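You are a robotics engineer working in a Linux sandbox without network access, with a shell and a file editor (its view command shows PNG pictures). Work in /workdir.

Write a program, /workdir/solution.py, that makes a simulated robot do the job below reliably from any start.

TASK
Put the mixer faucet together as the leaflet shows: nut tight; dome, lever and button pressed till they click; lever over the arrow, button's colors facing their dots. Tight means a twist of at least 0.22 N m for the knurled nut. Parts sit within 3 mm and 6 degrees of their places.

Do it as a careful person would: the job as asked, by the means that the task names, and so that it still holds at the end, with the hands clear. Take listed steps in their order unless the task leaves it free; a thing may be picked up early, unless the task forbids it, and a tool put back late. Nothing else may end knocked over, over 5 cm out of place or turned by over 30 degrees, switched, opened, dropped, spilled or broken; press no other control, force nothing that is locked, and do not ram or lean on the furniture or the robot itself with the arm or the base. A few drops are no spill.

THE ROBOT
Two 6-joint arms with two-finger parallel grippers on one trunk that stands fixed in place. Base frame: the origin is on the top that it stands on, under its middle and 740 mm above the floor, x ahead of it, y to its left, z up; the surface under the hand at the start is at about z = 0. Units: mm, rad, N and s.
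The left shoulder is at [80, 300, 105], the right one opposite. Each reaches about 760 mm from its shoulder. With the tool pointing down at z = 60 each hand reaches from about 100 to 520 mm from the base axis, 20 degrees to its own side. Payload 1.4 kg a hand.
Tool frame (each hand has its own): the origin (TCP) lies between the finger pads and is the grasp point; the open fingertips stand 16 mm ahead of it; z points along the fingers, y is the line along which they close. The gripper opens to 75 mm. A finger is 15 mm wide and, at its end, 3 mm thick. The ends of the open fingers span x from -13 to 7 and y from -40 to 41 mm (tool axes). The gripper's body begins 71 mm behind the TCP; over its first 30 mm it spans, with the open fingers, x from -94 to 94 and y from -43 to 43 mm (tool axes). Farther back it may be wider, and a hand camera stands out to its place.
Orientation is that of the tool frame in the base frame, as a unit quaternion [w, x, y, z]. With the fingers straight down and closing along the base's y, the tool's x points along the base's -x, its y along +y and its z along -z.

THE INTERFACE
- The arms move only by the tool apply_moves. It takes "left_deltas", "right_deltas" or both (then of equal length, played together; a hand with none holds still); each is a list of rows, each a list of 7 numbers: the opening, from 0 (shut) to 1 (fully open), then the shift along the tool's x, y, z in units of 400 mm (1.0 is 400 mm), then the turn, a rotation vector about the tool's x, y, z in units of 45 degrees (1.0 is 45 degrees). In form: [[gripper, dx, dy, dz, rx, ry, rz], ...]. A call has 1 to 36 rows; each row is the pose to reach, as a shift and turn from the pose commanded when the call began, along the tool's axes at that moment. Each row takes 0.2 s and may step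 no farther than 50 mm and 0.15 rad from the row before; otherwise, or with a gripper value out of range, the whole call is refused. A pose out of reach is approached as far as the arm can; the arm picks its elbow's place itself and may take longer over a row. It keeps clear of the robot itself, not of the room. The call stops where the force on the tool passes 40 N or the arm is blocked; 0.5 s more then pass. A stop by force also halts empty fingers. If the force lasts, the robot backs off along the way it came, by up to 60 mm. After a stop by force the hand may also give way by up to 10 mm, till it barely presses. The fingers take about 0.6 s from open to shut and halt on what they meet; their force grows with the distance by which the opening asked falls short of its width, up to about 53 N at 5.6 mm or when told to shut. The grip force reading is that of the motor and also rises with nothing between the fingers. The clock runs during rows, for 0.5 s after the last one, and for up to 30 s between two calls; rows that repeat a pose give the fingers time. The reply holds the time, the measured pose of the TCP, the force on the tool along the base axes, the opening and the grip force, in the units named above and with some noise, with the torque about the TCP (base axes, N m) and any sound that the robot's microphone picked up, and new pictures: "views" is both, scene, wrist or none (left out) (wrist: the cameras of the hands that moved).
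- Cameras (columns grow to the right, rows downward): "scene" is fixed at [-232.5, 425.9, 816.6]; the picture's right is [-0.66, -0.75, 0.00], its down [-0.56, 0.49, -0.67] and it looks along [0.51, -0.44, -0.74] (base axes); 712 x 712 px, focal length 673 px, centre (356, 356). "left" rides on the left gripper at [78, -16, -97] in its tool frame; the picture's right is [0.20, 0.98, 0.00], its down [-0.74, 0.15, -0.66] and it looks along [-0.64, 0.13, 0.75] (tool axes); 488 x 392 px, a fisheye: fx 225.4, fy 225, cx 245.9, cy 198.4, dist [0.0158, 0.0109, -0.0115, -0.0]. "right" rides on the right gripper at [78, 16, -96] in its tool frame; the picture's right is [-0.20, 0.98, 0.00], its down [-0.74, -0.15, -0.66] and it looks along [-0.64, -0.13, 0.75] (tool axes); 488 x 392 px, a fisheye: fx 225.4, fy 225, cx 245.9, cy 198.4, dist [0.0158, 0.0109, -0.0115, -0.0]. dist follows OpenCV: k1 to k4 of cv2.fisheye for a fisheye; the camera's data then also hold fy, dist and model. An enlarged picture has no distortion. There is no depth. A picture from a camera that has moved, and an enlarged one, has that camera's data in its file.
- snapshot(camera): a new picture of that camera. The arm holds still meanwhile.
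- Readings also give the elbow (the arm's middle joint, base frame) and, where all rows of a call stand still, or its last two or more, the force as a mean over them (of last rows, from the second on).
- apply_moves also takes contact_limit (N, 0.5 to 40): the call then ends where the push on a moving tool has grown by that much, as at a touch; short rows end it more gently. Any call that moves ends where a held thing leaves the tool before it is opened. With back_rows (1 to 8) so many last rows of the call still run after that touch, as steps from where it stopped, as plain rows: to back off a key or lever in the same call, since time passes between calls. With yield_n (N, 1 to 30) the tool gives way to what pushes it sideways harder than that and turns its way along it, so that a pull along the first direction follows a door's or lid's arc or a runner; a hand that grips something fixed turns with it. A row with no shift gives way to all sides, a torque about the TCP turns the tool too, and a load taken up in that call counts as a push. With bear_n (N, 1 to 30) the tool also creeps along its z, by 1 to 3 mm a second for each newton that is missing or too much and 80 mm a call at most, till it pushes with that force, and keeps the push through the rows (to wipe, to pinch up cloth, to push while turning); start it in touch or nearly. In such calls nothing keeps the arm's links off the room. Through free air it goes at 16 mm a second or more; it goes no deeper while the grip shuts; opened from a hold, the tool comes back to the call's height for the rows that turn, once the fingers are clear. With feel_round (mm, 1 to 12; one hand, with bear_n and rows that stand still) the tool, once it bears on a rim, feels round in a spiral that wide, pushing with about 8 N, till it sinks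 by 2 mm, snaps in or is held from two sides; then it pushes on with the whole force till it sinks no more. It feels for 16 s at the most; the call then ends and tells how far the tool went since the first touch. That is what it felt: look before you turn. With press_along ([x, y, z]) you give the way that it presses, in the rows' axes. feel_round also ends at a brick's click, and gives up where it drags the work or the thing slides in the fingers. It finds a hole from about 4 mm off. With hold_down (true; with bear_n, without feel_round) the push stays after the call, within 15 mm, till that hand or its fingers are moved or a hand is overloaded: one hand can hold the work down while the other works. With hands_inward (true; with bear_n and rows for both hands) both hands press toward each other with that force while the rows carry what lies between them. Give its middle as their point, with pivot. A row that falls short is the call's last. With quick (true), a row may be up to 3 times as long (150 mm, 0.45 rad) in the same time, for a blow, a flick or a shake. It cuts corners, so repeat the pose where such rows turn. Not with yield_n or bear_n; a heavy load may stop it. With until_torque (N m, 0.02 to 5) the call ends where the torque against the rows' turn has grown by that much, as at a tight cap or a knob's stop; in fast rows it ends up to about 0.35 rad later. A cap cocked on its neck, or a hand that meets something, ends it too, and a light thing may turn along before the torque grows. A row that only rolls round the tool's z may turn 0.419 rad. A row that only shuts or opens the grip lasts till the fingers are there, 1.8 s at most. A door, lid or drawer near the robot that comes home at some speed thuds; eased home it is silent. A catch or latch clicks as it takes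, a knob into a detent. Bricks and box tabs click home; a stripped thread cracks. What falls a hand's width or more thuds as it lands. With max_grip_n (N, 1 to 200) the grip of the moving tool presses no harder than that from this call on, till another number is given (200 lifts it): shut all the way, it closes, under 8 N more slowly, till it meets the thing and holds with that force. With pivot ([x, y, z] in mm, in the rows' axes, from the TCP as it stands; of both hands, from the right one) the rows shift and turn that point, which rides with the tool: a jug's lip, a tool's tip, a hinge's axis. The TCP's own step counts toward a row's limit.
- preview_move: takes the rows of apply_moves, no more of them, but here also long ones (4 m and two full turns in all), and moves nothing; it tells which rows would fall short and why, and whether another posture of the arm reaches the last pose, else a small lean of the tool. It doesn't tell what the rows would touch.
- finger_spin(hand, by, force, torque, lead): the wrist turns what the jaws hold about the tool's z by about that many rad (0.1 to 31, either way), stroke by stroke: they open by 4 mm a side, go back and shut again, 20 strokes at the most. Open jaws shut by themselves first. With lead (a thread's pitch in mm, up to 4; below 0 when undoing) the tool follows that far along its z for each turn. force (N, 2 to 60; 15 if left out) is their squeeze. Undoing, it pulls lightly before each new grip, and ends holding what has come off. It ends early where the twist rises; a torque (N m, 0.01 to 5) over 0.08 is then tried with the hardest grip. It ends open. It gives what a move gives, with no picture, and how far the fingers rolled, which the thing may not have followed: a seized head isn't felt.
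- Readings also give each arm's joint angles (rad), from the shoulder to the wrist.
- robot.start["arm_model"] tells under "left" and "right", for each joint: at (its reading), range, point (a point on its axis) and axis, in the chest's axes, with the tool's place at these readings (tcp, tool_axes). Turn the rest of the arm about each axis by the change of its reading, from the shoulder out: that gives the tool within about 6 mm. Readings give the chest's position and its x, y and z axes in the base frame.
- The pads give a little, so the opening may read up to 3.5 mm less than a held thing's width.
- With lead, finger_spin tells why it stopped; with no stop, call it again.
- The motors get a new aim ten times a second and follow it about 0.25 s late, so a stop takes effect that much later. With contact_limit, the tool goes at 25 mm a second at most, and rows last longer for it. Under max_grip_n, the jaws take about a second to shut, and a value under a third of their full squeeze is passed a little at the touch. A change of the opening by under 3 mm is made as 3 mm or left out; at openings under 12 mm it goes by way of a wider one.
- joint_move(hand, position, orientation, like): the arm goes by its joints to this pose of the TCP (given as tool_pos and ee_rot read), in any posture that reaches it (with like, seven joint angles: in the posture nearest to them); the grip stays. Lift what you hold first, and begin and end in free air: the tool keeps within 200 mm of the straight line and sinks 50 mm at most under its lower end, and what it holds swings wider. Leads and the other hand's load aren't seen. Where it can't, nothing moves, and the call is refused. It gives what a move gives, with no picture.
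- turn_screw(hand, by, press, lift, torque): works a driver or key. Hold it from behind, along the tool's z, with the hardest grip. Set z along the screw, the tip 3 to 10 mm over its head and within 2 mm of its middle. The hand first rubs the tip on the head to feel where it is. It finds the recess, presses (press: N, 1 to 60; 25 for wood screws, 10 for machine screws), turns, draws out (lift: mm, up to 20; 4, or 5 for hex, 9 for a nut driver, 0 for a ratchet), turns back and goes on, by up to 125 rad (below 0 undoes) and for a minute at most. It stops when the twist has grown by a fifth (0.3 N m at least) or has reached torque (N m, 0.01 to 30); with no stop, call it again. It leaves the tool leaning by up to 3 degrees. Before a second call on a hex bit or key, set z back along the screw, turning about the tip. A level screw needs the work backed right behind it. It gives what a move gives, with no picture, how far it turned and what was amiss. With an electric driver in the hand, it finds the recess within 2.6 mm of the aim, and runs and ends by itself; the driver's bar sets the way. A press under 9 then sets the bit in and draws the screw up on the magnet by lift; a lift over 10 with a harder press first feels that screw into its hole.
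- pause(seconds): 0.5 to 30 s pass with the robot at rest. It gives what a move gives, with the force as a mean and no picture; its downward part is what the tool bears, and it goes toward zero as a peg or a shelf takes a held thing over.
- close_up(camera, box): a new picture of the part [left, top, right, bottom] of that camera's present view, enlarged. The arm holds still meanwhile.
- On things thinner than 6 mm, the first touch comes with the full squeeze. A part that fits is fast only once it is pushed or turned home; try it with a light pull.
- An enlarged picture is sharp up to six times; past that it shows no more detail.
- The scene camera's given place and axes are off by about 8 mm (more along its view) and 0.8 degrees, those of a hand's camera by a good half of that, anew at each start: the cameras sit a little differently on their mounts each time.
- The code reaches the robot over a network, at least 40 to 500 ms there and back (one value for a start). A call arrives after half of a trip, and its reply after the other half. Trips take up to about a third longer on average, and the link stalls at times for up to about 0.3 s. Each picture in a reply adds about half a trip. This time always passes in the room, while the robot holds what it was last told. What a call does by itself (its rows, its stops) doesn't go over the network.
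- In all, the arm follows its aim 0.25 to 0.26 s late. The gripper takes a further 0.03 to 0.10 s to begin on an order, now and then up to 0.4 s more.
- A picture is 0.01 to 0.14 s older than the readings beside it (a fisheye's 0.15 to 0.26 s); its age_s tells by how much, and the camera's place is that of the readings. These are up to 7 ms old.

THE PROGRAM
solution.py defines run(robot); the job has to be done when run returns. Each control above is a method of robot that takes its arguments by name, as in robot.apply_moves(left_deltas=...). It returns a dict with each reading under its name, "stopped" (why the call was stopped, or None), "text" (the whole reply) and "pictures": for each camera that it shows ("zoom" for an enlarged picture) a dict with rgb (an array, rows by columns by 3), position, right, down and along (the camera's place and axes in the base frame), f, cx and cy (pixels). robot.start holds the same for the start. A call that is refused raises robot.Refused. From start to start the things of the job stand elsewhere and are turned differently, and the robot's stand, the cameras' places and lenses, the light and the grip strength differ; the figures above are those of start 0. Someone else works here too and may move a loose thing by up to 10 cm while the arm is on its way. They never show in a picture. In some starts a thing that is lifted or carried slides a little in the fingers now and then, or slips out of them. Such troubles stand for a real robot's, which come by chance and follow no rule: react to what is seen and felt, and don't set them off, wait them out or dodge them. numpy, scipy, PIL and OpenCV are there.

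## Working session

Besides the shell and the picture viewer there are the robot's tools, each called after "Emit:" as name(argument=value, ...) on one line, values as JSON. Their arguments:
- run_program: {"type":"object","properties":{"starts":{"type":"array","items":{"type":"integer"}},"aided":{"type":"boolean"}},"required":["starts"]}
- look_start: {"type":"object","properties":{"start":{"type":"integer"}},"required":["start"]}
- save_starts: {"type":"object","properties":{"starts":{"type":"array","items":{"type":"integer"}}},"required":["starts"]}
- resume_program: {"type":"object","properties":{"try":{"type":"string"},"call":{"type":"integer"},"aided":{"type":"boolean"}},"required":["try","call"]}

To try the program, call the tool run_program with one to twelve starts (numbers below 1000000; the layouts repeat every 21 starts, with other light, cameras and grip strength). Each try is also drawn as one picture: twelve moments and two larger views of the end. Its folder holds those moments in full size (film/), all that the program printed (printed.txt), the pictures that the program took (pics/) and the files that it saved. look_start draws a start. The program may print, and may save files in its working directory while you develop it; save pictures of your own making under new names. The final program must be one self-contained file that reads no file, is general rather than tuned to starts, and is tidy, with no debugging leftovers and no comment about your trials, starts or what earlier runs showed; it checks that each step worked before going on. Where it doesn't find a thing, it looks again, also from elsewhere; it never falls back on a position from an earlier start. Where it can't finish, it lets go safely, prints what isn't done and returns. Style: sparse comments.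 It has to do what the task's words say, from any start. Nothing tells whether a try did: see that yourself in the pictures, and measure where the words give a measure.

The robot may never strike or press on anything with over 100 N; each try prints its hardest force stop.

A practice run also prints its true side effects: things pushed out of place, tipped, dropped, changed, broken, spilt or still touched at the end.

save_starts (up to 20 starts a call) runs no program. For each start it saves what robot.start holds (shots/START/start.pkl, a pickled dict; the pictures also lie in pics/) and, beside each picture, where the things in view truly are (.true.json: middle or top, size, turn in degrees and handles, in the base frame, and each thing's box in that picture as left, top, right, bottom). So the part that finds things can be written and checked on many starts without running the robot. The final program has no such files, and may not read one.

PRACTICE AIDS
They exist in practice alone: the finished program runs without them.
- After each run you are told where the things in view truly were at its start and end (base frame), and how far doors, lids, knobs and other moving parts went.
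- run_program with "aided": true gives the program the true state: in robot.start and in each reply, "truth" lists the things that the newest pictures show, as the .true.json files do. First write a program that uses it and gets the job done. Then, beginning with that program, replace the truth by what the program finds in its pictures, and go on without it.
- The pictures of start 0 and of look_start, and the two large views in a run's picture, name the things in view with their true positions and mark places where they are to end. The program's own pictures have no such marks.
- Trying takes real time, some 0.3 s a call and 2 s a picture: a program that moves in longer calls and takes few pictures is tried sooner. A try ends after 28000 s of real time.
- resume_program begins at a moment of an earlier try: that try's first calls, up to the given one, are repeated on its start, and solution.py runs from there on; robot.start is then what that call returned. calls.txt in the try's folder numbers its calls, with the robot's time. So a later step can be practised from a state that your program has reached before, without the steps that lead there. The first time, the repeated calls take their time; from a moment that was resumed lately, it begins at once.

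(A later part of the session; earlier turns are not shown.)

```bash
cd /workdir; wc -l src/*.py dev/*.py; cat src/a_geometry.py src/b_shapes.py
```

```text
   257 src/a_geometry.py
   115 src/b_shapes.py
   327 src/c_vision.py
   270 src/d_arm.py
   241 src/e_cell.py
   500 src/f_job.py
    70 dev/base.py
    18 dev/blk0.py
     2 dev/build.py
    33 dev/cal1.py
    39 dev/cal2.py
    49 dev/cal3.py
    58 dev/cal4.py
    39 dev/cal5.py
    22 dev/cal6.py
    28 dev/cal7.py
    14 dev/cal8.py
     8 dev/ds.py
   226 dev/e1.py
    62 dev/e2.py
     4 dev/ed.py
    26 dev/exp1.py
    18 dev/exp2.py
    65 dev/exp3.py
    27 dev/exp4.py
    44 dev/exp5.py
    45 dev/exp6.py
    11 dev/fr.py
    16 dev/full.py
     8 dev/g1.py
    14 dev/g2.py
    13 dev/g3.py
    11 dev/g4.py
     9 dev/g5.py
    23 dev/g6.py
    48 dev/geo.py
    20 dev/h1.py
    10 dev/h2.py
   104 dev/harness.py
    57 dev/k1.py
    44 dev/kin.py
    20 dev/kin0.py
    16 dev/lay.py
    17 dev/p1.py
    17 dev/p10.py
     6 dev/p2.py
     8 dev/p3.py
    10 dev/p4.py
    11 dev/p5.py
    11 dev/p6.py
    13 dev/p7.py
    13 dev/p8.py
     6 dev/p9.py
    23 dev/probe1.py
    12 dev/probe1b.py
    33 dev/probe1c.py
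    17 dev/probe1d.py
     9 dev/r1.py
    43 dev/r2.py
    18 dev/s1.py
  1710 dev/sol.py
   541 dev/sol_old.py
     7 dev/t1.py
    14 dev/t2.py
    32 dev/t3.py
    14 dev/t4.py
    39 dev/t5.py
     8 dev/t6.py
    95 dev/vis.py
    26 dev/x1.py
    17 dev/x2.py
    45 dev/x3.py
     9 dev/x4.py
    31 dev/x5.py
    11 dev/x6.py
    19 dev/x7.py
    11 dev/x8.py
  5927 total
"""Assembles the mixer faucet. Units: mm, rad, N. Poses are 4x4 matrices."""
import contextlib
import itertools

import cv2
import numpy as np
from scipy.optimize import least_squares
from scipy.spatial.transform import Rotation

rad = np.radians
norm = np.linalg.norm
inv = np.linalg.inv
UP = np.array([0.0, 0.0, 1.0])


class Trouble(Exception):
    """A step did not work."""


class NoView(Trouble):
    """No camera can be brought to see a place."""


class Missing(Exception):
    """A part is nowhere to be found."""


# ---------------------------------------------------------------- geometry

def pose(R, p):
    T = np.zeros(np.broadcast_shapes(np.shape(R)[:-2], np.shape(p)[:-1]) + (4, 4))
    T[..., :3, :3], T[..., :3, 3], T[..., 3, 3] = R, p, 1
    return T


def vector(*parts):
    return np.stack(np.broadcast_arrays(*parts), -1).astype(float)


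def shift(x, y, z):
    return pose(np.eye(3), vector(x, y, z))


def turn(x, y, z):
    v = vector(x, y, z)
    return pose(Rotation.from_rotvec(v.reshape(-1, 3)).as_matrix().reshape(v.shape + (3,)), 0)


def twist(x):
    return shift(*x[3:6]) @ turn(*x[:3])


def at(T, P):
    """Points moved by a pose, or by each of a stack of poses."""
    origin = T[..., :3, 3]
    return np.asarray(P) @ T[..., :3, :3].swapaxes(-1, -2) + (origin[..., None, :] if np.ndim(P) > 1 else origin)


def rotvec(T):
    return Rotation.from_matrix(T[..., :3, :3].reshape(-1, 3, 3)).as_rotvec().reshape(T.shape[:-2] + (3,))


def unit(v):
    return np.asarray(v, float) / np.maximum(norm(v, axis=-1, keepdims=True), 1e-12)


def wrap(a):
    return (a + np.pi) % (2 * np.pi) - np.pi


def heading(T):
    return np.arctan2(T[..., 1, 0], T[..., 0, 0])


def tilt(T):
    return np.arccos(np.clip(T[..., 2, 2], -1, 1))


def about(point, T):
    return shift(*point) @ T @ shift(*-np.asarray(point))


def level(T):
    return shift(T[0, 3], T[1, 3], 0) @ turn(0, 0, heading(T))


def raised(T, z):
    return shift(0, 0, z) @ T


def at_height(T, z):
    return raised(T, z - T[2, 3])


def between(A, B, step=30.0, angle=0.1):
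    """Poses along the straight way from A to B, without A."""
    D = inv(A) @ B
    v = rotvec(D)
    n = int(max(norm(D[:3, 3]) / step, norm(v) / angle)) + 1
    return A @ twist(np.outer(np.r_[v, D[:3, 3]], np.arange(1, n + 1) / n))


def leaning(azimuth, lean):
    """Tool axes with level jaws, the fingers leaning from straight down toward the azimuth."""
    return turn(0, 0, azimuth) @ turn(0, np.pi - lean, 0)


def fingertips(azimuth, lean, ahead, height):
    """Leaning tool poses with the fingertips' lowest corner at this height and this far ahead of the z axis."""
    return turn(0, 0, azimuth) @ shift(ahead, 0, height) @ leaning(0, lean) @ shift(-6 * np.sign(lean), 0, -16)


def circle(r, z, centre=(0, 0), step=2.0):
    a = np.linspace(0, 2 * np.pi, max(20, int(2 * np.pi * r / step)), endpoint=False)
    return (np.c_[centre[0] + r * np.cos(a), centre[1] + r * np.sin(a), z + 0 * a],
            np.c_[-np.sin(a), np.cos(a), 0 * a])


def segment(a, b, step=2.0):
    a, b = np.array(a, float), np.array(b, float)
    n = max(1, int(norm(b - a) / step))
    return a + (b - a) * ((np.arange(n) + 0.5) / n)[:, None], np.tile(unit(b - a), (n, 1))


def join(curves):
    curves = [(np.zeros((0, 3)), np.zeros((0, 3)))] + list(curves)
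    return np.vstack([c[0] for c in curves]), np.vstack([c[1] for c in curves])


class Lathe:
    """A turned solid. The outline runs up the outside and down the inside; rims index its sharp corners."""

    def __init__(self, outline, rims=(), frame=np.eye(4), step=2.0):
        self.outline, self.rims, self.frame, self.step = np.array(outline, float), rims, frame, step
        self.inward = inv(frame)
        self.circles = [circle(r, z, step=step) for r, z in self.outline]
        self.low = self.outline[:, 1].min() - 10
        width, height = ((self.outline.max(0) - [0, self.low] + 10) * 5).astype(int)
        solid = np.zeros((height, width), np.uint8)
        cv2.fillPoly(solid, [np.round((self.outline - [0, self.low]) * 5).astype(np.int32)], 1)
        inner = np.maximum(cv2.distanceTransform(solid, cv2.DIST_L2, 5) - 1, 0)
        self.field = (cv2.distanceTransform(1 - solid, cv2.DIST_L2, 5) - inner) / 5

    def distance(self, P):
        Q = at(self.inward, P)
        r, z = np.hypot(Q[..., 0], Q[..., 1]) * 5, (Q[..., 2] - self.low) * 5
        i, j = np.clip(z, 0, self.field.shape[0] - 1), np.minimum(r, self.field.shape[1] - 1)
        return self.field[(i + 0.5).astype(int), (j + 0.5).astype(int)] + np.hypot(z - i, r - j) / 5

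    def edges(self, eye):
        e = at(self.inward, eye)
        sides = np.roll(self.outline, -1, 0) - self.outline
        curves = []
        for i, ((r, z), (dr, dz), (P, t)) in enumerate(zip(self.outline, sides, self.circles)):
            if r > 0 and self.rims:
                out = P[:, :2] @ e[:2] / r - r
                before, after = (side[1] * out > side[0] * (e[2] - z) for side in (sides[i - 1], sides[i]))
                convex = sides[i - 1, 0] * dz > sides[i - 1, 1] * dr
                keep = before | after if i in self.rims else (before != after) & convex
                curves.append((P[keep], t[keep]))
            c = (r + (e[2] - z) * dr / dz) / max(np.hypot(e[0], e[1]), 1e-6) if dz > 0.5 else 1
            if abs(c) < 1:
                for a in np.arctan2(e[1], e[0]) + np.arccos(c) * np.array([1, -1]):
                    u = np.array([np.cos(a), np.sin(a)])
                    curves.append(segment([*(r * u), z], [*((r + dr) * u), z + dz], self.step))
        P, t = join(curves)
        return at(self.frame, P), t @ self.frame[:3, :3].T


class Box:
    def __init__(self, low, high, frame=np.eye(4), step=2.0):
        self.middle, self.half = np.add(high, low) / 2, np.subtract(high, low) / 2
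        self.inward = inv(frame)
        corners = [np.where([i & 1, i & 2, i & 4], high, low) for i in range(8)]
        P, t = join(segment(corners[i], corners[i | b], step) for i in range(8) for b in (1, 2, 4) if not i & b)
        self.lines = at(frame, P), t @ frame[:3, :3].T

    def distance(self, P):
        d = abs(at(self.inward, P) - self.middle) - self.half
        return norm(np.maximum(d, 0), axis=-1) + np.minimum(d.max(-1), 0)

    def edges(self, eye):
        return self.lines


class Lines:
    """Edges with no solid behind them."""

    def __init__(self, *curves):
        self.lines = join(curves)

    def distance(self, P):
        return np.full(P.shape[:-1], 1e3)

    def edges(self, eye):
        return self.lines


def rod(r, a, b):
    """A round bar between two points (x, z)."""
    way = np.subtract(b, a)
    return Lathe([(r, 0), (r, norm(way)), (0, norm(way)), (0, 0)], [], shift(a[0], 0, a[1]) @ turn(0, np.arctan2(*way), 0))


class Shape:
    """A solid made of pieces."""

    def __init__(self, *pieces):
        self.pieces, self.sketches = pieces, {}
        points = np.vstack([p.edges(eye)[0] for p in pieces for eye in np.r_[np.eye(3), -np.eye(3)] * 400])
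        self.skin = points[np.unique(points // 7, axis=0, return_index=True)[1]]
        self.middle, self.half = (points.max(0) + points.min(0)) / 2, np.ptp(points, axis=0) / 2
        points = self.middle + self.half * np.random.default_rng(0).uniform(-1, 1, (3000, 3))
        self.flesh = points[self.distance(points, 1) < -0.7][:32]

    def distance(self, P, reach):
        """Signed distances; exact only within reach."""
        x, y, z = np.moveaxis(abs(P - self.middle) - self.half, -1, 0)
        d = np.maximum(np.maximum(x, y), z)
        near = d < reach
        if near.any():
            P = P[near]
            d[near] = np.min([piece.distance(P) for piece in self.pieces], axis=0)
        return d

    def gap(self, T, points, radii):
        """The least distance from each set of balls to the shape in pose T, up to 30 mm."""
        inward, radii = inv(T), np.broadcast_to(radii, points.shape[-2])
        probes = points[..., ::6, :]
        near = ((abs(at(inward, probes) - self.middle) - self.half).max(-1) < 130).any(-1)
        gaps = np.full(near.shape, 30.0)
        if near.any():
            inward = np.broadcast_to(inward, near.shape + (4, 4))[near]
            gaps[near] = (self.distance(at(inward, points[near]), radii + 30) - radii).min(-1).clip(None, 30)
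        return gaps

    def hides(self, P, eye):
        rays = P[:, None] + unit(eye - P)[:, None] * np.cumsum(np.linspace(0.5, 5, 45))[:, None]
        return self.distance(rays, 1).min(1) < -0.25

    def edges(self, eye):
        P, t = join(piece.edges(eye) for piece in self.pieces)
        seen = ~self.hides(P, eye)
        return P[seen], t[seen]

    def sketch(self, eyes, count):
        """For each eye, a few edge points and their directions."""
        ways = unit(eyes - self.middle)
        cells = np.round(np.arctan2(ways[:, 1], ways[:, 0]) / rad(15)) % 24 + 24 * np.round(np.arccos(ways[:, 2]) / rad(12))
        cells, index = np.unique(cells, return_inverse=True)
        for cell in set(cells) - set(self.sketches):
            way = (turn(0, 0, rad(15) * (cell % 24)) @ turn(0, rad(12) * (cell // 24), 0))[:3, 2]
            edges = np.array(self.edges(self.middle + 250 * way), np.float32)
            self.sketches[cell] = edges[:, (np.arange(96) * 0.618034 % 1 * edges.shape[1]).astype(int)]
        return np.stack([self.sketches[cell][:, :count] for cell in cells], 1)[:, index]


# ---------------------------------------------------------------- the things
# The world frame is the block's: its origin lies on the table under the faucet, and the arrow points along -x.
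# A part's origin is at its foot, and its lug, handle or tube points along -x.

SLAB, FLOOR = 33.0, 4.0
MARKS = np.array([[-20, 55, SLAB], [-20, -55, SLAB], [-45, 0, SLAB]])
ARROW = np.array([[-37, 12.9, SLAB], [-37, -12.9, SLAB], [-61, 0, SLAB]])
SLAB_CORNERS = np.array([[x, y, SLAB] for x in (-65, 65) for y in (-85, 85)])
BLOCK = Shape(Box([-65, -85, 0], [65, 85, SLAB], step=8),
              Lathe([(21.15, SLAB), (21.15, 108), (20, 119.5), (18.6, 121), (17.5, 118), (17.5, 85), (0, 85), (0, SLAB)], [0, 3]),
              Lines(*(circle(8.9, SLAB, mark, 1.5) for mark in MARKS[:2]), *(segment(ARROW[i - 1], ARROW[i], 1.5) for i in range(3))))

FOOT = Shape(Lathe([(29, 0), (29, 6), (26.5, 10), (21.8, 10), (21.8, 0)], [0, 2, 3, 4]))
GLIDE = Shape(Lathe([(26.05, 0), (26.05, 2.5), (21.85, 2.5), (21.85, 0)], range(4)))
OUTLET = -130.5
SPOUT = Shape(Lathe([(26.5, 0), (26.5, 50), (21.8, 50), (21.8, 0)], range(4)),
              rod(9.45, (-28, 20.3), (-105, 82.7)), rod(9.45, (-105, 82.7), (-124, 94.7)),
              Lathe([(12, 71.7), (12, 77.5), (12.6, 77.5), (12.6, 102), (8.45, 106), (0, 106), (0, 71.7)], [0, 2, 3, 4],
                    shift(OUTLET, 0, 0)))
CARTRIDGE = Shape(Lathe([(17.45, 0), (17.45, 36.3), (11, 36.3), (11, 52.8), (9.5, 54.5), (0, 54.5), (0, 0)], range(4)),
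                  Box([-4.4, -4.4, 54], [4.4, 4.4, 75.1]), Box([-21, -3.75, 27.6], [-17, 3.75, 35.3], step=0.8))
NUT = Shape(Lathe([(26.6, 0), (26.6, 20), (20.1, 20), (20.1, 26.9), (11.8, 26.9), (11.8, 15), (20, 15), (20, 0)], range(5)))
DOME = Shape(Lathe([(27, 0), (27, 8.5), (25.5, 12), (23.4, 15), (20, 17), (12.7, 18), (12.7, 15.5), (20, 10), (20, 0)], [0, 5]))
LEVER = Shape(Lathe([(17, 0), (17, 28.4), (15.5, 30.5), (8.45, 30.5), (8.45, 23), (0, 23), (0, 0)], range(5)),
              Box([-91.6, -7.4, 20.6], [-15, 7.4, 26]))
BUTTON = Shape(Lathe([(7.55, 0), (7.55, 11), (6.6, 12.45), (0, 12.45), (0, 0)], [0, 2], step=1))

RIM = [Box([-85, -135, 0], [-81, 135, 10], step=6), Box([81, -135, 0], [85, 135, 10], step=6),
       Box([-85, -135, 0], [85, -131, 10], step=6), Box([-85, 131, 0], [85, 135, 10], step=6)]
RING_RESTS = [Box([-70, y - 2, FLOOR], [-14, y + 2, 13]) for y in (-12, 12, 76, 100)] + [Box([27, 80.5, FLOOR], [57, 93.5, 74])]
LEVER_REST = [Box([-53, -94.5, FLOOR], [-31, -86.5, 23])]
TRAYS = [Shape(*RIM, *RING_RESTS), Shape(*RIM, *LEVER_REST)]

LEAFLET_ZONE = Shape(Box([0, -340, -40], [150, 340, 310], shift(105, 0, 0) @ turn(0, rad(27), 0), step=30))
WALL = -555.0
TABLE = np.array([[-260, -550], [170, 550]])
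MAST = Shape(Lathe([(60, 0), (60, 70), (40, 120), (40, 600), (0, 600), (0, 0)], [0, 3], step=30))
PLINTH = Shape(Lathe([(38, 0), (38, 50), (50, 60), (50, 100), (0, 100), (0, 0)], [0, 3], step=30),
               Box([-36, -100, 0], [36, 100, 20], step=30))
UPPER_ARM = Shape(Box([-38, -45, -35], [38, 45, 300], step=30))
FOREARM = Shape(Box([-45, -45, -40], [290, 45, 105], step=30))
HAND = Shape(Box([-100, -65, -260], [105, 65, 16], step=30))

# Colours as log(R / B) and log(G / sqrt(R B)), then how far each may stray.
PALE, BRASS, BLUE = (0.27, 0.02, 0.33, 0.2), (1.7, 0.35, 0.6, 0.3), (-1.1, -0.02, 0.42, 0.2)
RED, SLATE = (1.0, -0.5, 0.8, 0.36), (-0.45, 0.04, 0.33, 0.2)

SPARES = (15, 7)  # how much wider than a part the fingers open: as a rule, and in tight places


class Thing:
    def __init__(self, name, shape, place=None):
        self.name, self.shape, self.pose = name, shape, place

    def points(self):
        return at(self.pose, self.shape.skin)

    def middle(self):
        return at(self.pose, self.shape.middle)

    def hides(self, P, eye):
        inward = inv(self.pose)
        return self.shape.hides(at(inward, P), at(inward, eye))


class Part(Thing):
    """Its foot meets the faucet at the height entry and ends at seat; the fingers let go of it higher by drop.

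    Grips are heights of the fingertips over the foot, the best first; waists are where it is pinched when it has fallen over.
    Rests are its rolls and pitches at rest, in degrees, the proper one first.
    A picture has to bear the part out with the score clear. A part that snaps on is pressed with the fingers span apart.
    """

    def __init__(self, name, shape, width, grips, entry, seat, clear, drop=0, keyed=False, span=None,
                 rests=((0, 0),), waists=(), colour=PALE):
        super().__init__(name, shape)
        self.width, self.grips, self.grip_x, self.entry, self.seat, self.drop = width, grips, 0, entry, seat, drop
        self.clear, self.keyed, self.span, self.waists, self.colour = clear, keyed, span, waists, colour
        self.rests = [turn(rad(roll), 0, 0) @ turn(0, rad(pitch), 0) for roll, pitch in rests]
        self.snaps = span is not None
        self.last_seen, self.loose = None, self.snaps or shape is NUT
        self.opening, self.failed_grasps, self.leeway = width + SPARES[0], [], rad(3.5 if shape is BUTTON else 2)

    @property
    def fallen(self):
        return self.pose is not None and tilt(self.pose) > rad(55)

    def core(self, T):
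        """Points of the part in this pose, near where it is gripped."""
        return at(T, self.shape.skin[abs(self.shape.skin[:, 0] - self.grip_x) < 85])

    def resting(self, x, y, yaw, floor, attitude):
        """Poses in which the part's lowest point lies on a floor."""
        return shift(x, y, floor - at(attitude, self.shape.skin)[..., 2].min(-1)) @ turn(0, 0, yaw) @ attitude

    def lose(self):
        if self.pose is not None:
            self.last_seen, self.pose = self.pose, None


def kit():
    sideways = (85, 0), (-85, 0)
    any_way = (0, 0), (90, 0), (-90, 0), (0, 90), (0, -90), (180, 0)
    return [Part("foot ring", FOOT, 57, (0,), 121, 33, 0.72, drop=12),
            Part("lower glide ring", GLIDE, 51, (-4, -0.5), 121, 44.5, 0.76, drop=12),
            Part("spout", SPOUT, 52, (14, 27, 36), 121, 48, 0.6, keyed=True, rests=((0, -30), (0, 0), *sideways), waists=(25, 43)),
            Part("upper glide ring", GLIDE, 51, (-4, -0.5), 121, 99, 0.76, drop=8),
            Part("cartridge", CARTRIDGE, 22, (41,), 121, 85, 0.7, keyed=True, rests=any_way[:5], waists=(45, 49), colour=BLUE),
            Part("nut", NUT, 53, (4, 10), 124, 103.5, 0.65, drop=6, rests=((0, 0), (90, 0), (180, 0)), waists=(8, 14), colour=BRASS),
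            Part("dome", DOME, 53, (2, 6.5), 131, 124.5, 0.63, span=29),
            Part("lever", LEVER, 34, (7,), 160, 143.5, 0.68, keyed=True, span=20, rests=((0, -15), (0, 0), *sideways, (177, 0)),
                 waists=(7, 12)),
            Part("button", BUTTON, 15, (8,), 174, 167.5, 0.68, keyed=True, span=0, rests=any_way, waists=(5, 7.5), colour=RED)]
```

```bash
cd /workdir; cat src/f_job.py | head -520
```

```text
# ---------------------------------------------------------------- the job

TILES = [(30, -400), (-140, -400), (-140, -210), (30, -210), (-140, 0), (30, 210), (-140, 210), (-140, 400), (30, 400)]
TWIST, PITCH = 0.35, 2.0


class Job:
    def __init__(self, robot):
        self.robot = robot
        self.arms = [Arm(robot, "left"), Arm(robot, "right")]
        self.cell = Cell(self.arms)
        self.parts, self.block = self.cell.parts, self.cell.block
        self.granite, self.views, self.done = None, [], []

    # ---- getting about

    def travel(self, arm, goal):
        """Moves an arm to joint angles, with the other one out of the way."""
        other = self.cell.other(arm)
        if not other.load and abs(other.motors - other.parking()).max() > 0.1:
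            self.move(other, other.parking())
        self.move(arm, goal)

    def move(self, arm, goal):
        aims, last = [arm.aim], arm.motors
        for stop in self.cell.route(arm, goal):
            if abs(stop - last).max() > 1e-6:
                aims, last = aims + arm.swing(aims[-1], stop) + [stop], stop
        arm.go(aims[1:] + [goal])

    def turn_to(self, point, radius, distance, elevation, arms=None, skip=None):
        """Brings the camera that is best placed to bear on a point, and gives its arm."""
        options = [(*self.cell.viewpoint(arm, point, distance, elevation, radius, skip), arm) for arm in arms or self.arms]
        cost, motors, arm = min(options, key=lambda option: option[0])
        if not np.isfinite(cost):
            raise NoView("no camera gets a view")
        self.travel(arm, motors)
        return arm

    def look_at(self, point, radius, *where):
        return self.turn_to(point, radius, *where).look(point + radius * np.r_[np.eye(3), -np.eye(3)])

    # ---- finding things

    def find_block(self):
        """Lays the world frame on the block. Till it is found, the arms keep well away from the table's far sides."""
        stand = shift(-260, -90, 0)
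        for arm in self.arms:
            arm.stand = stand
        picture = self.robot.start["pictures"]["scene"]
        views = itertools.chain([View(picture, stand @ camera_pose(picture))],
                                (self.look_at(vector(20, y, 0), 160, 360, rad(60), self.arms[:1]) for y in (-120, 0, -240, -60, -180)))
        for view in views:
            T = spot_block(view)
            if T is not None:
                for arm in self.arms:
                    arm.stand = inv(level(T)) @ stand
                return
        raise Trouble("the faucet block is not found")

    def calibrate(self):
        shots = []
        for arm in self.arms:
            for motors in self.postures(arm):
                self.travel(arm, motors)
                view = arm.look(SLAB_CORNERS, 20)
                T = spot_block(view)
                if T is not None:
                    shots.append((arm, view, fit([view], BLOCK, T, [0.3] * 3 + [40] * 3, (6, 4, 3, 2, 1.5, 1, 1))[0]))
        self.granite = Granite([view for _, view, _ in shots], [T for *_, T in shots])
        shots = [(arm, view, self.granite.track(view, T)) for arm, view, T in shots]
        for arm in self.arms:
            own = [(view, T) for owner, view, T in shots if owner is arm and T is not None]
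            if len(own) < 6:
                raise Trouble(f"the {arm.name} camera does not see the block well enough")
            print(f"{arm.name} arm calibrated to {arm.calibrate(*zip(*own)):.1f} mm")

    def postures(self, arm):
        """Unlike postures in which the camera sees the block."""
        x, y, z, azimuth, lean, roll = self.cell.dice.uniform([-170, -80, 170, -1.9, -0.6, -0.5], [30, 240, 280, 1.9, 0.8, 0.5], (8000, 6)).T
        tools = shift(x, arm.side * y, z) @ leaning(arm.azimuth([0, 0]) + azimuth, lean) @ turn(roll, 0, 0)
        motors, eyes = arm.motors_for(tools), at(tools, arm.mount[:3, 3])
        uv = arm.fisheye(at(inv(tools @ arm.mount), MARKS))
        motors = motors[(room(motors) > 0.08) & ((uv > [90, 35]) & (uv < [400, 150])).all((1, 2))
                        & (eyes[:, 2] > 0.6 * norm(eyes, axis=1)) & (eyes[:, 0] < -20)]
        gaps = self.cell.gaps(arm, motors, arm.opening)
        motors = motors[np.delete(gaps, [4, 5, 6], 1).min(1) > MARGIN]
        chosen = [motors[norm(motors - motors.mean(0), axis=1).argmin()]]
        while len(chosen) < 11:
            chosen.append(motors[norm((motors[:, None] - chosen) * [2, 2, 2, 2, 1.5, 1], axis=-1).min(1).argmax()])
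        return chosen[:1] + sorted(chosen[1:], key=lambda q: q[5])

    def overview(self, x, y):
        view = self.look_at(vector(x, y, 10), 160, 330, rad(62))
        view.blank(at(self.block.pose, BLOCK.skin[BLOCK.skin[:, 2] < SLAB + 1]))
        return view

    def survey(self):
        self.views = []
        for x, y in TILES:
            with contextlib.suppress(NoView):
                self.views.append(self.overview(x, y))
        self.cell.trays = spot_trays(self.views)
        note_trays(self)

    def sightings(self, part, views):
        known = [thing for thing in self.cell.things() if thing not in self.cell.trays]
        found = [sighting for view in views for sighting in sightings(view, part, known, self.cell.dice)]
        return [poses for _, poses in sorted(found, key=lambda sighting: -sighting[0])]

    def find(self, part):
        """Looks closely wherever the wide views hint at the part; takes new ones if that fails."""
        part.lose()
        for attempt in range(4):
            if attempt or not self.views:
                self.survey()
            elif part.last_seen is not None:
                self.views = [self.overview(*at(part.last_seen, part.shape.middle)[:2])]
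            tried = []
            for poses in self.sightings(part, self.views):
                point = at(poses[0], part.shape.middle)
                if len(tried) < 4 and all(norm(point - other) > 30 for other in tried):
                    tried.append(point)
                    with contextlib.suppress(NoView):
                        if self.identify(part, point):
                            return
            if part.last_seen is not None and self.inspect(part):
                return
        raise Missing(f"the {part.name} is not found")

    def identify(self, part, point):
        view = self.look_at(point, norm(part.shape.half) + 25, 260, rad(65 if part.shape is CARTRIDGE else 50))
        for poses in self.sightings(part, [view])[:2]:
            T, score = self.sharpen(part, [view], poses, [0.08, 0.08, 0.1, 2.5, 2.5, 4])
            score = (score + view.rate(part.shape, T[None], 1.2)[0]) / 2
            note("find", part, view, T, score)
            if score > part.clear:
                part.pose = lug_turn(view, T) if part.shape is CARTRIDGE else T
                return True
        return False

    def sharpen(self, part, views, guesses, doubt):
        """The part's pose near the guesses, and how well the views bear it out."""
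        first = np.reshape(guesses, (-1, 4, 4))[0]
        screens = [thing for thing in self.cell.things(part) if norm(thing.middle() - first[:3, 3]) < 200]
        T, score = refine(views, part.shape, guesses, doubt, screens=screens)
        if part.shape is BUTTON and not part.fallen:
            return button_turn(views, T), score
        return T if part.keyed and part.shape is not BUTTON else T @ turn(0, 0, -heading(inv(first) @ T)), score

    def sight_block(self, arm):
        """The block's pose as the arm now sees it. Follows the block if it has been moved."""
        view = arm.look(at(self.block.pose, SLAB_CORNERS), 10)
        T = self.granite.track(view, self.block.pose)
        if T is None:
            T = spot_block(view)
            T = None if T is None else self.granite.track(view, T)
        if T is None:
            return self.block.pose
        change = level(T) @ inv(self.block.pose)
        if norm(at(change, at(self.block.pose, SLAB_CORNERS)) - at(self.block.pose, SLAB_CORNERS), axis=1).max() > 6:
            for thing in [self.block] + self.done:
                thing.pose = change @ thing.pose
            raise Trouble("the block has moved")
        return T

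    def inspect(self, part):
        """Measures where a part sits on the faucet, from more sides if it is not plainly in its seat; False if it is not there."""
        dice, views, results = self.cell.dice, [], []
        last = part.last_seen if part.pose is None else part.pose
        seat = at_height(self.block.pose, part.seat) @ turn(0, 0, heading(inv(self.block.pose) @ last))
        highest = np.clip(last[2, 3], part.seat + 6, part.entry) + 6 - part.seat
        lift = dice.uniform(0, highest, 1500) * (np.arange(1500) % 3 > 0)
        guesses = raised(seat, lift) @ turn(*(dice.normal(size=(3, 1500)) * [0.015 + lift / 150, 0.015 + lift / 150, 0.1 + 0 * lift]))
        size = norm(part.shape.half)
        for elevation in rad([50, 60, 40] if part.shape is BUTTON else [32, 42, 25]):
            arm = self.turn_to(at(seat, part.shape.middle), size, 170 + size, elevation, skip=part)
            T = self.sight_block(arm)
            views.append(arm.look(np.r_[at(seat, part.shape.skin), at(raised(seat, highest), part.shape.skin)], 12))
            views[-1].camera = self.block.pose @ inv(T) @ views[-1].camera
            T, score = self.sharpen(part, views, guesses, [0.025, 0.025, 0.05, 0.6, 0.6, 1.5])
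            note("seat", part, views[-1], T, score)
            if score > 0.47 and T[2, 3] > part.seat - 2:
                results.append(T)
                if score > 0.57 and self.seated(part, T):
                    break
        if results:
            part.pose = results[-1]
        return bool(results)

    def on_faucet(self, T):
        return norm((T - self.block.pose)[:2, 3]) < 12 and T[2, 3] > SLAB - 5

    def seated(self, part, T):
        return self.on_faucet(T) and T[2, 3] < part.seat + 2 + (part.drop + 2) * part.loose and tilt(T) < rad(5 + 3 * part.loose)

    def askew(self, part):
        return heading(inv(self.block.pose) @ part.pose)

    # ---- handling

    def targets(self, part):
        """The poses that a part should get to next, what speaks against each, and the height from which it comes."""
        if part.fallen:
            return *self.cell.ways_up(part), LIFT
        yaws = rad(range(-90, 91, 15) if part.shape is SPOUT else [0])
        lowest = part.seat + part.drop
        return at_height(self.block.pose, lowest) @ turn(0, 0, yaws), (yaws != 0) + abs(yaws) / 2, self.top() + 20 - lowest

    def top(self):
        return max(thing.points()[:, 2].max() for thing in [self.block] + self.done if thing.shape is not SPOUT)

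    def take(self, arm, part, grasp):
        """Closes the fingers on a part, looking at it again and again on the way down."""
        arm.opening = part.opening
        self.travel(arm, arm.motors_for(raised(part.pose @ grasp, LIFT)))
        for heights in ((35,), (20, 12), ()):
            view = arm.look(part.core(part.pose), 12)
            T, score = self.sharpen(part, [view], part.pose, [0.03, 0.03, 0.1, 4, 4, 2])
            note("pre", part, view, T, score)
            if score < 0.5:
                part.lose()
                raise Trouble(f"the {part.name} is no longer there")
            part.pose = T
            for height in heights:
                arm.creep(raised(T @ grasp, height))
        part.failed_grasps.append(T @ grasp)
        miss = arm.descend(T @ grasp, [0, 0, 12], 1.0)
        arm.grip(0, max_grip_n=200)
        print("  grasp miss", miss, "width", arm.width, arm.force)
        if not -4 < arm.width - part.width < 1.8:
            part.lose()
            raise Trouble(f"the fingers missed the {part.name}")
        part.failed_grasps.pop()
        arm.load, arm.hold, arm.snapped = part, inv(arm.tool) @ T, False

    def release(self, arm):
        part = arm.unload()
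        arm.grip(part.opening - 2)
        self.withdraw(arm)

    def withdraw(self, arm):
        """Lifts a hand, with its load or with open fingers, clear of what lies under it."""
        if not arm.load and arm.opening == 0:
            arm.grip(arm.width + 8)
        low = (arm.carried if arm.load else arm.tool @ shift(0, 0, 16))[:3, 3]
        near = norm((low - self.block.pose[:3, 3])[:2]) < 60
        height = (self.top() + 25 if near else LIFT + 15) - low[2]
        if height > 5:
            arm.rise(height)

    def check_hold(self, arm):
        """Measures how the part lies in the fingers, and gives how far it has moved there."""
        part, guess = arm.load, arm.carried
        view = arm.look(part.core(guess), 16)
        T, score = self.sharpen(part, [view], guess, [0.04] * 3 + [1.2] * 3)
        x, z, pitch, yaw = (self.cell.dice.normal(size=(2500, 4)) * [6, 6, 0.15, 0.25 * part.keyed]).T
        slips = arm.tool @ shift(x, 0, z) @ about([0, 0, 10], turn(0, pitch, 0)) @ arm.hold @ turn(0, 0, yaw)
        slipped, better = self.sharpen(part, [view], slips, [0.04, 0.04, 0.08, 1.5, 1.5, 1.5])
        print("   slip", round(better, 2), round(score, 2), (inv(T) @ slipped)[:3, 3], np.degrees(rotvec(inv(T) @ slipped)))
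        if better > score + 0.05:
            T, score = slipped, better
        note("hand", part, view, T, score)
        print("   moved in hand", (inv(guess) @ T)[:3, 3], np.degrees(rotvec(inv(guess) @ T)))
        arm.hold = inv(arm.tool) @ T
        return norm(at(T, part.shape.skin) - at(guess, part.shape.skin), axis=1).max()

    def move_part(self, part):
        """Takes a part to the faucet, or to a stop on the way."""
        targets, penalties, above = self.targets(part)
        arm, grasp, goal = self.cell.plan(part, targets, penalties, above)
        print(part.name, arm.name, round(self.cell.cost, 1), "spare", part.opening - part.width, "h", at(grasp, [0, 0, 16])[2].round(), pp(goal), "lean", np.degrees(np.arcsin(-grasp[2, 0])).round())
        if not arm.load:
            self.take(arm, part, grasp)
            self.withdraw(arm)
        self.travel(arm, arm.motors_for(raised(goal, above if self.on_faucet(goal) else LIFT) @ inv(arm.hold)))
        if self.check_hold(arm) > 8:
            return
        if self.on_faucet(goal):
            checkpoint(self, "hover " + part.name)
            self.insert(arm, goal)
        else:
            fallen = part.fallen
            self.set_down(arm, goal)
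            if fallen:
                part.lose()

    def set_down(self, arm, goal):
        arm.descend(goal @ inv(arm.hold), arm.hold[:3, 3], 1.5)
        self.release(arm)

    def insert(self, arm, goal):
        part = arm.load
        mouth = vector(0, 0, part.entry)
        arm.descend(at_height(goal, part.entry + 12) @ inv(arm.hold), arm.hold[:3, 3], 1.5)
        off = at(self.sight_block(arm), mouth) - at(self.block.pose, mouth)
        print("  trim", off)
        goal = shift(*off[:2], 0) @ goal
        self.check_hold(arm)
        miss = arm.descend(at_height(goal, part.entry + 3) @ inv(arm.hold), arm.hold[:3, 3], 0.5)
        print("  settle", miss, pp(arm.carried))
        self.slide(arm, goal, goal[2, 3] + 2 * part.snaps)
        self.release(arm)
        part.loose &= not (part.snaps and arm.snapped)

    def slide(self, arm, goal, depth):
        """Lowers the held part over the goal till its foot is at this depth, wiggling it where it catches."""
        step = 6.0
        while arm.carried[2, 3] > depth + 2:
            before, lead = arm.carried[2, 3], arm.lead
            aim = max(before - step, depth - 1)
            arm.creep(at_height(goal, np.linspace(before, aim, 4)[1:]) @ inv(arm.hold))
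            print("    slide", round(aim, 1), pp(arm.carried), arm.force)
            if arm.carried[2, 3] < before - 0.4 * (before - aim):
                step = min(step + 3, 15)
            elif arm.carried[2, 3] < depth + (2 if arm.load.snaps else 4):
                break
            else:
                arm.lead, step = lead, 6.0
                self.wiggle(arm, goal)

    def wiggle(self, arm, goal):
        """Rubs the held part to and fro in a star under a light push, till it sinks."""
        top, lag, bias = arm.carried[2, 3], 6.0, np.zeros(2)
        for k in range(32):
            here = (arm.carried - goal)[:2, 3]
            spot = min(2 + 0.15 * k, 5) * np.array([np.cos(2.7 * k), np.sin(2.7 * k)])
            way = unit(spot - here)
            aims = np.linspace(here + 0.7 * lag * way, spot + lag * way, 4) + bias
            rocking = np.linspace(0, (-1) ** k * min(0.03 + 0.008 * k, 0.2), 4) * (arm.load.shape in (CARTRIDGE, LEVER))
            arm.trace(shift(*aims.T, 0) @ at_height(goal, top) @ turn(0, 0, rocking) @ inv(arm.hold), 2 + k / 16)
            print("    wiggle", k, spot, round(lag, 1), bias, pp(arm.carried), arm.force)
            if arm.carried[2, 3] < top - 2.5:
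                return
            short = spot - (arm.carried - goal)[:2, 3]
            lag, bias = np.clip(lag + 0.6 * short @ way, 1, 14), np.clip(bias + 0.3 * short, -6, 6)
        raise Trouble(f"the {arm.load.name} does not go on")

    def press(self, part):
        """Pushes on the part's top with the fingertips, ever harder, and gives whether it clicks."""
        azimuth, lean = np.reshape(np.meshgrid(rad(range(0, 360, 10)), rad(range(6, 42, 7))), (2, -1))
        tips = fingertips(azimuth, lean, 0, part.shape.middle[2] + part.shape.half[2])
        choice = self.cell.choose(part, part.pose[None], raised(tips, 3), ((lean - rad(13)) / rad(15)) ** 2)
        if not choice:
            raise Trouble(f"no hand can press the {part.name}")
        arm, T = choice[0], part.pose @ raised(choice[1], -3)
        arm.opening, arm.snapped = part.span, False
        self.travel(arm, arm.motors_for(raised(T, 35)))
        T = shift(*(at(self.sight_block(arm), T[:3, 3]) - at(self.block.pose, T[:3, 3]))[:2], 0) @ T
        arm.descend(raised(T, 2.5), [6, 0, 16], 0.6)
        for force in range(3, 52, 4):
            stop = arm.trace(T, force)
            print("  push", force, at(arm.tool, [6, 0, 16]), np.degrees(rotvec(arm.tool @ inv(T))), arm.force, arm.width)
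            if stop or arm.snapped or arm.force[2] > 32:
                break
        arm.trace(T)
        arm.rise(35)
        part.loose = not arm.snapped
        return arm.snapped

    def swivel(self, part):
        """Turns a part on the faucet toward the arrow."""
        for angle in -self.askew(part) * np.array([1, 0.5, 0.25]):
            choice = self.cell.choose(part, part.pose @ turn(0, 0, np.linspace(0, angle, 7)), *grasps(part))
            if choice:
                break
        else:
            raise Trouble(f"no hand can turn the {part.name}")
        arm, grasp = choice
        self.take(arm, part, grasp)
        arc = about(self.block.pose[:3, 3], turn(0, 0, np.linspace(0, angle, 12))) @ arm.tool
        arm.creep(arc)
        arm.creep(arc[-1])
        self.release(arm)
        part.leeway = min(part.leeway + rad(0.4), rad(4.5))

    def strokes(self, nut):
        """The arm and the longest clockwise sweep of its tool round the nut."""
        sweeps = []
        for arm, lean in itertools.product(self.arms, rad([15, 22, 29])):
            azimuths = arm.azimuth(nut.pose[:3, 3]) + rad(np.arange(80, -81, -8))
            tools = shift(*self.block.pose[:2, 3], 0) @ fingertips(azimuths, lean, 8 * lean - 6.5, nut.pose[2, 3] + 5)
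            motors = arm.motors_for(raised(tools[:, None], np.array([-6, 10, 50])))
            free = room(motors).min(1) > 0.08
            free[free] = self.cell.gaps(arm, motors[free, 1:], 75, nut).min((1, 2)) > 3
            sweeps += [(arm, tools[list(run)]) for ok, run in itertools.groupby(range(len(free)), lambda i: free[i]) if ok]
        arm, sweep = max(sweeps + [(None, [])], key=lambda option: len(option[1]))
        if len(sweep) < 6:
            raise Trouble("no hand can turn the nut")
        return arm, sweep

    def tighten(self, nut):
        """Screws the nut down, stroke by stroke, till a fresh grip turns it no farther."""
        arm, sweep = self.strokes(nut)
        arm.opening, tight = 75, False
        self.travel(arm, arm.motors_for(raised(sweep[0], 50)))
        for _ in range(4 + 200 // (len(sweep) - 1)):
            arm.descend(sweep[0], [0, 0, 12], 1.5)
            arm.grip(0, max_grip_n=19)
            if abs(arm.width - nut.width) > 4:
                raise Trouble("the fingers missed the nut")
            start = heading(arm.tool)
            stop = arm.trace(between(sweep[0], sweep[5], angle=0.025) if tight else sweep[1:], 3, until_torque=TWIST)
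            turned = (start - heading(arm.tool) + 0.3) % (2 * np.pi) - 0.3
            print("  stroke", np.degrees(turned).round(1), stop, arm.reply[arm.name + "_wrist_torque"], arm.width)
            arm.grip(75)
            if stop and "torque" not in stop:
                raise Trouble(f"the {arm.name} hand stopped: {stop}")
            if stop and tight:
                nut.loose = False
                return self.withdraw(arm)
            tight = bool(stop)
            sweep = raised(sweep, -PITCH * turned / (2 * np.pi))
            arm.trace(sweep[int(max(turned, 0) / rad(8))::-1])
        raise Trouble("the nut does not get tight")

    # ---- the whole

    def advance(self, part):
        """Takes the next step toward a part's being mounted, and gives whether it is."""
        for arm in self.arms:
            self.withdraw(arm)
        if part.pose is None:
            self.find(part)
        if any(arm.load for arm in self.arms) or not self.on_faucet(part.pose):
            self.move_part(part)
            return False
        if not self.inspect(part):
            if part not in self.done:
                part.lose()
            raise Trouble(f"the {part.name} is not seen on the faucet")
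        seated = part in self.done or self.seated(part, part.pose)
        if part.shape is NUT and part.pose[2, 3] < part.seat + part.drop + 4 and (part.loose or not seated):
            self.tighten(part)
        elif not seated:
            self.move_part(part)
        elif part.keyed and part.shape is not CARTRIDGE and abs(self.askew(part)) > part.leeway:
            self.swivel(part)
        elif not part.loose:
            return True
        elif not self.press(part):
            print(f"The {part.name} does not click.")
            self.move_part(part)
        return False

    def mount(self, part):
        for _ in range(14):
            try:
                if self.advance(part):
                    return
            except Trouble as trouble:
                print(f"{part.name}: {trouble}")
        raise Trouble(f"the {part.name} is not in its place")

    def assemble(self):
        self.find_block()
        self.calibrate()
        checkpoint(self, "calibrated")
        for part in self.parts:
            self.find(part)
        checkpoint(self, "found")
        for part in self.parts:
            self.mount(part)
            self.done.append(part)
            if part.shape is SPOUT:  # from now on, fingers on its collar would also grip the nut
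                part.grip_x, part.width, part.opening, part.grips = OUTLET, 25, 40, (88, 94)
            checkpoint(self, "done " + part.name)
        for part in self.parts:
            if part.shape in (SPOUT, LEVER):
                self.mount(part)

    def retire(self):
        """Sets down whatever a hand still holds and parks both arms."""
        for arm in self.arms:
            with contextlib.suppress(Trouble):
                self.withdraw(arm)
                if arm.load:
                    self.put_aside(arm)
        for arm in self.arms:
            with contextlib.suppress(Trouble):
                self.move(arm, arm.parking())

    def put_aside(self, arm):
        spots = np.concatenate([self.cell.free_spots(arm.load, attitude) for attitude in (arm.load.rests[0], pose(arm.load.pose[:3, :3], 0))])
        spins = turn(0, 0, rad([0] if arm.load.keyed else range(0, 360, 20)))
        spots = raised((spots[:, None] @ spins)[:, :, None], np.array([0, 4, 8])).reshape(-1, 4, 4)
        cost = self.cell.effort(arm, arm.load, spots, inv(arm.hold)[None])[:, 0] + spots[:, 2, 3]
        if np.isfinite(cost).any():
            self.travel(arm, arm.motors_for(raised(spots[cost.argmin()], LIFT) @ inv(arm.hold)))
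            self.set_down(arm, spots[cost.argmin()])


def run(robot):
    job = Job(robot)
    try:
        job.assemble()
        print("The faucet is assembled.")
    except (Trouble, Missing) as trouble:
        print(f"Stopped: {trouble}. Not mounted:", ", ".join(p.name for p in job.parts if p not in job.done) or "none")
    job.retire()
```

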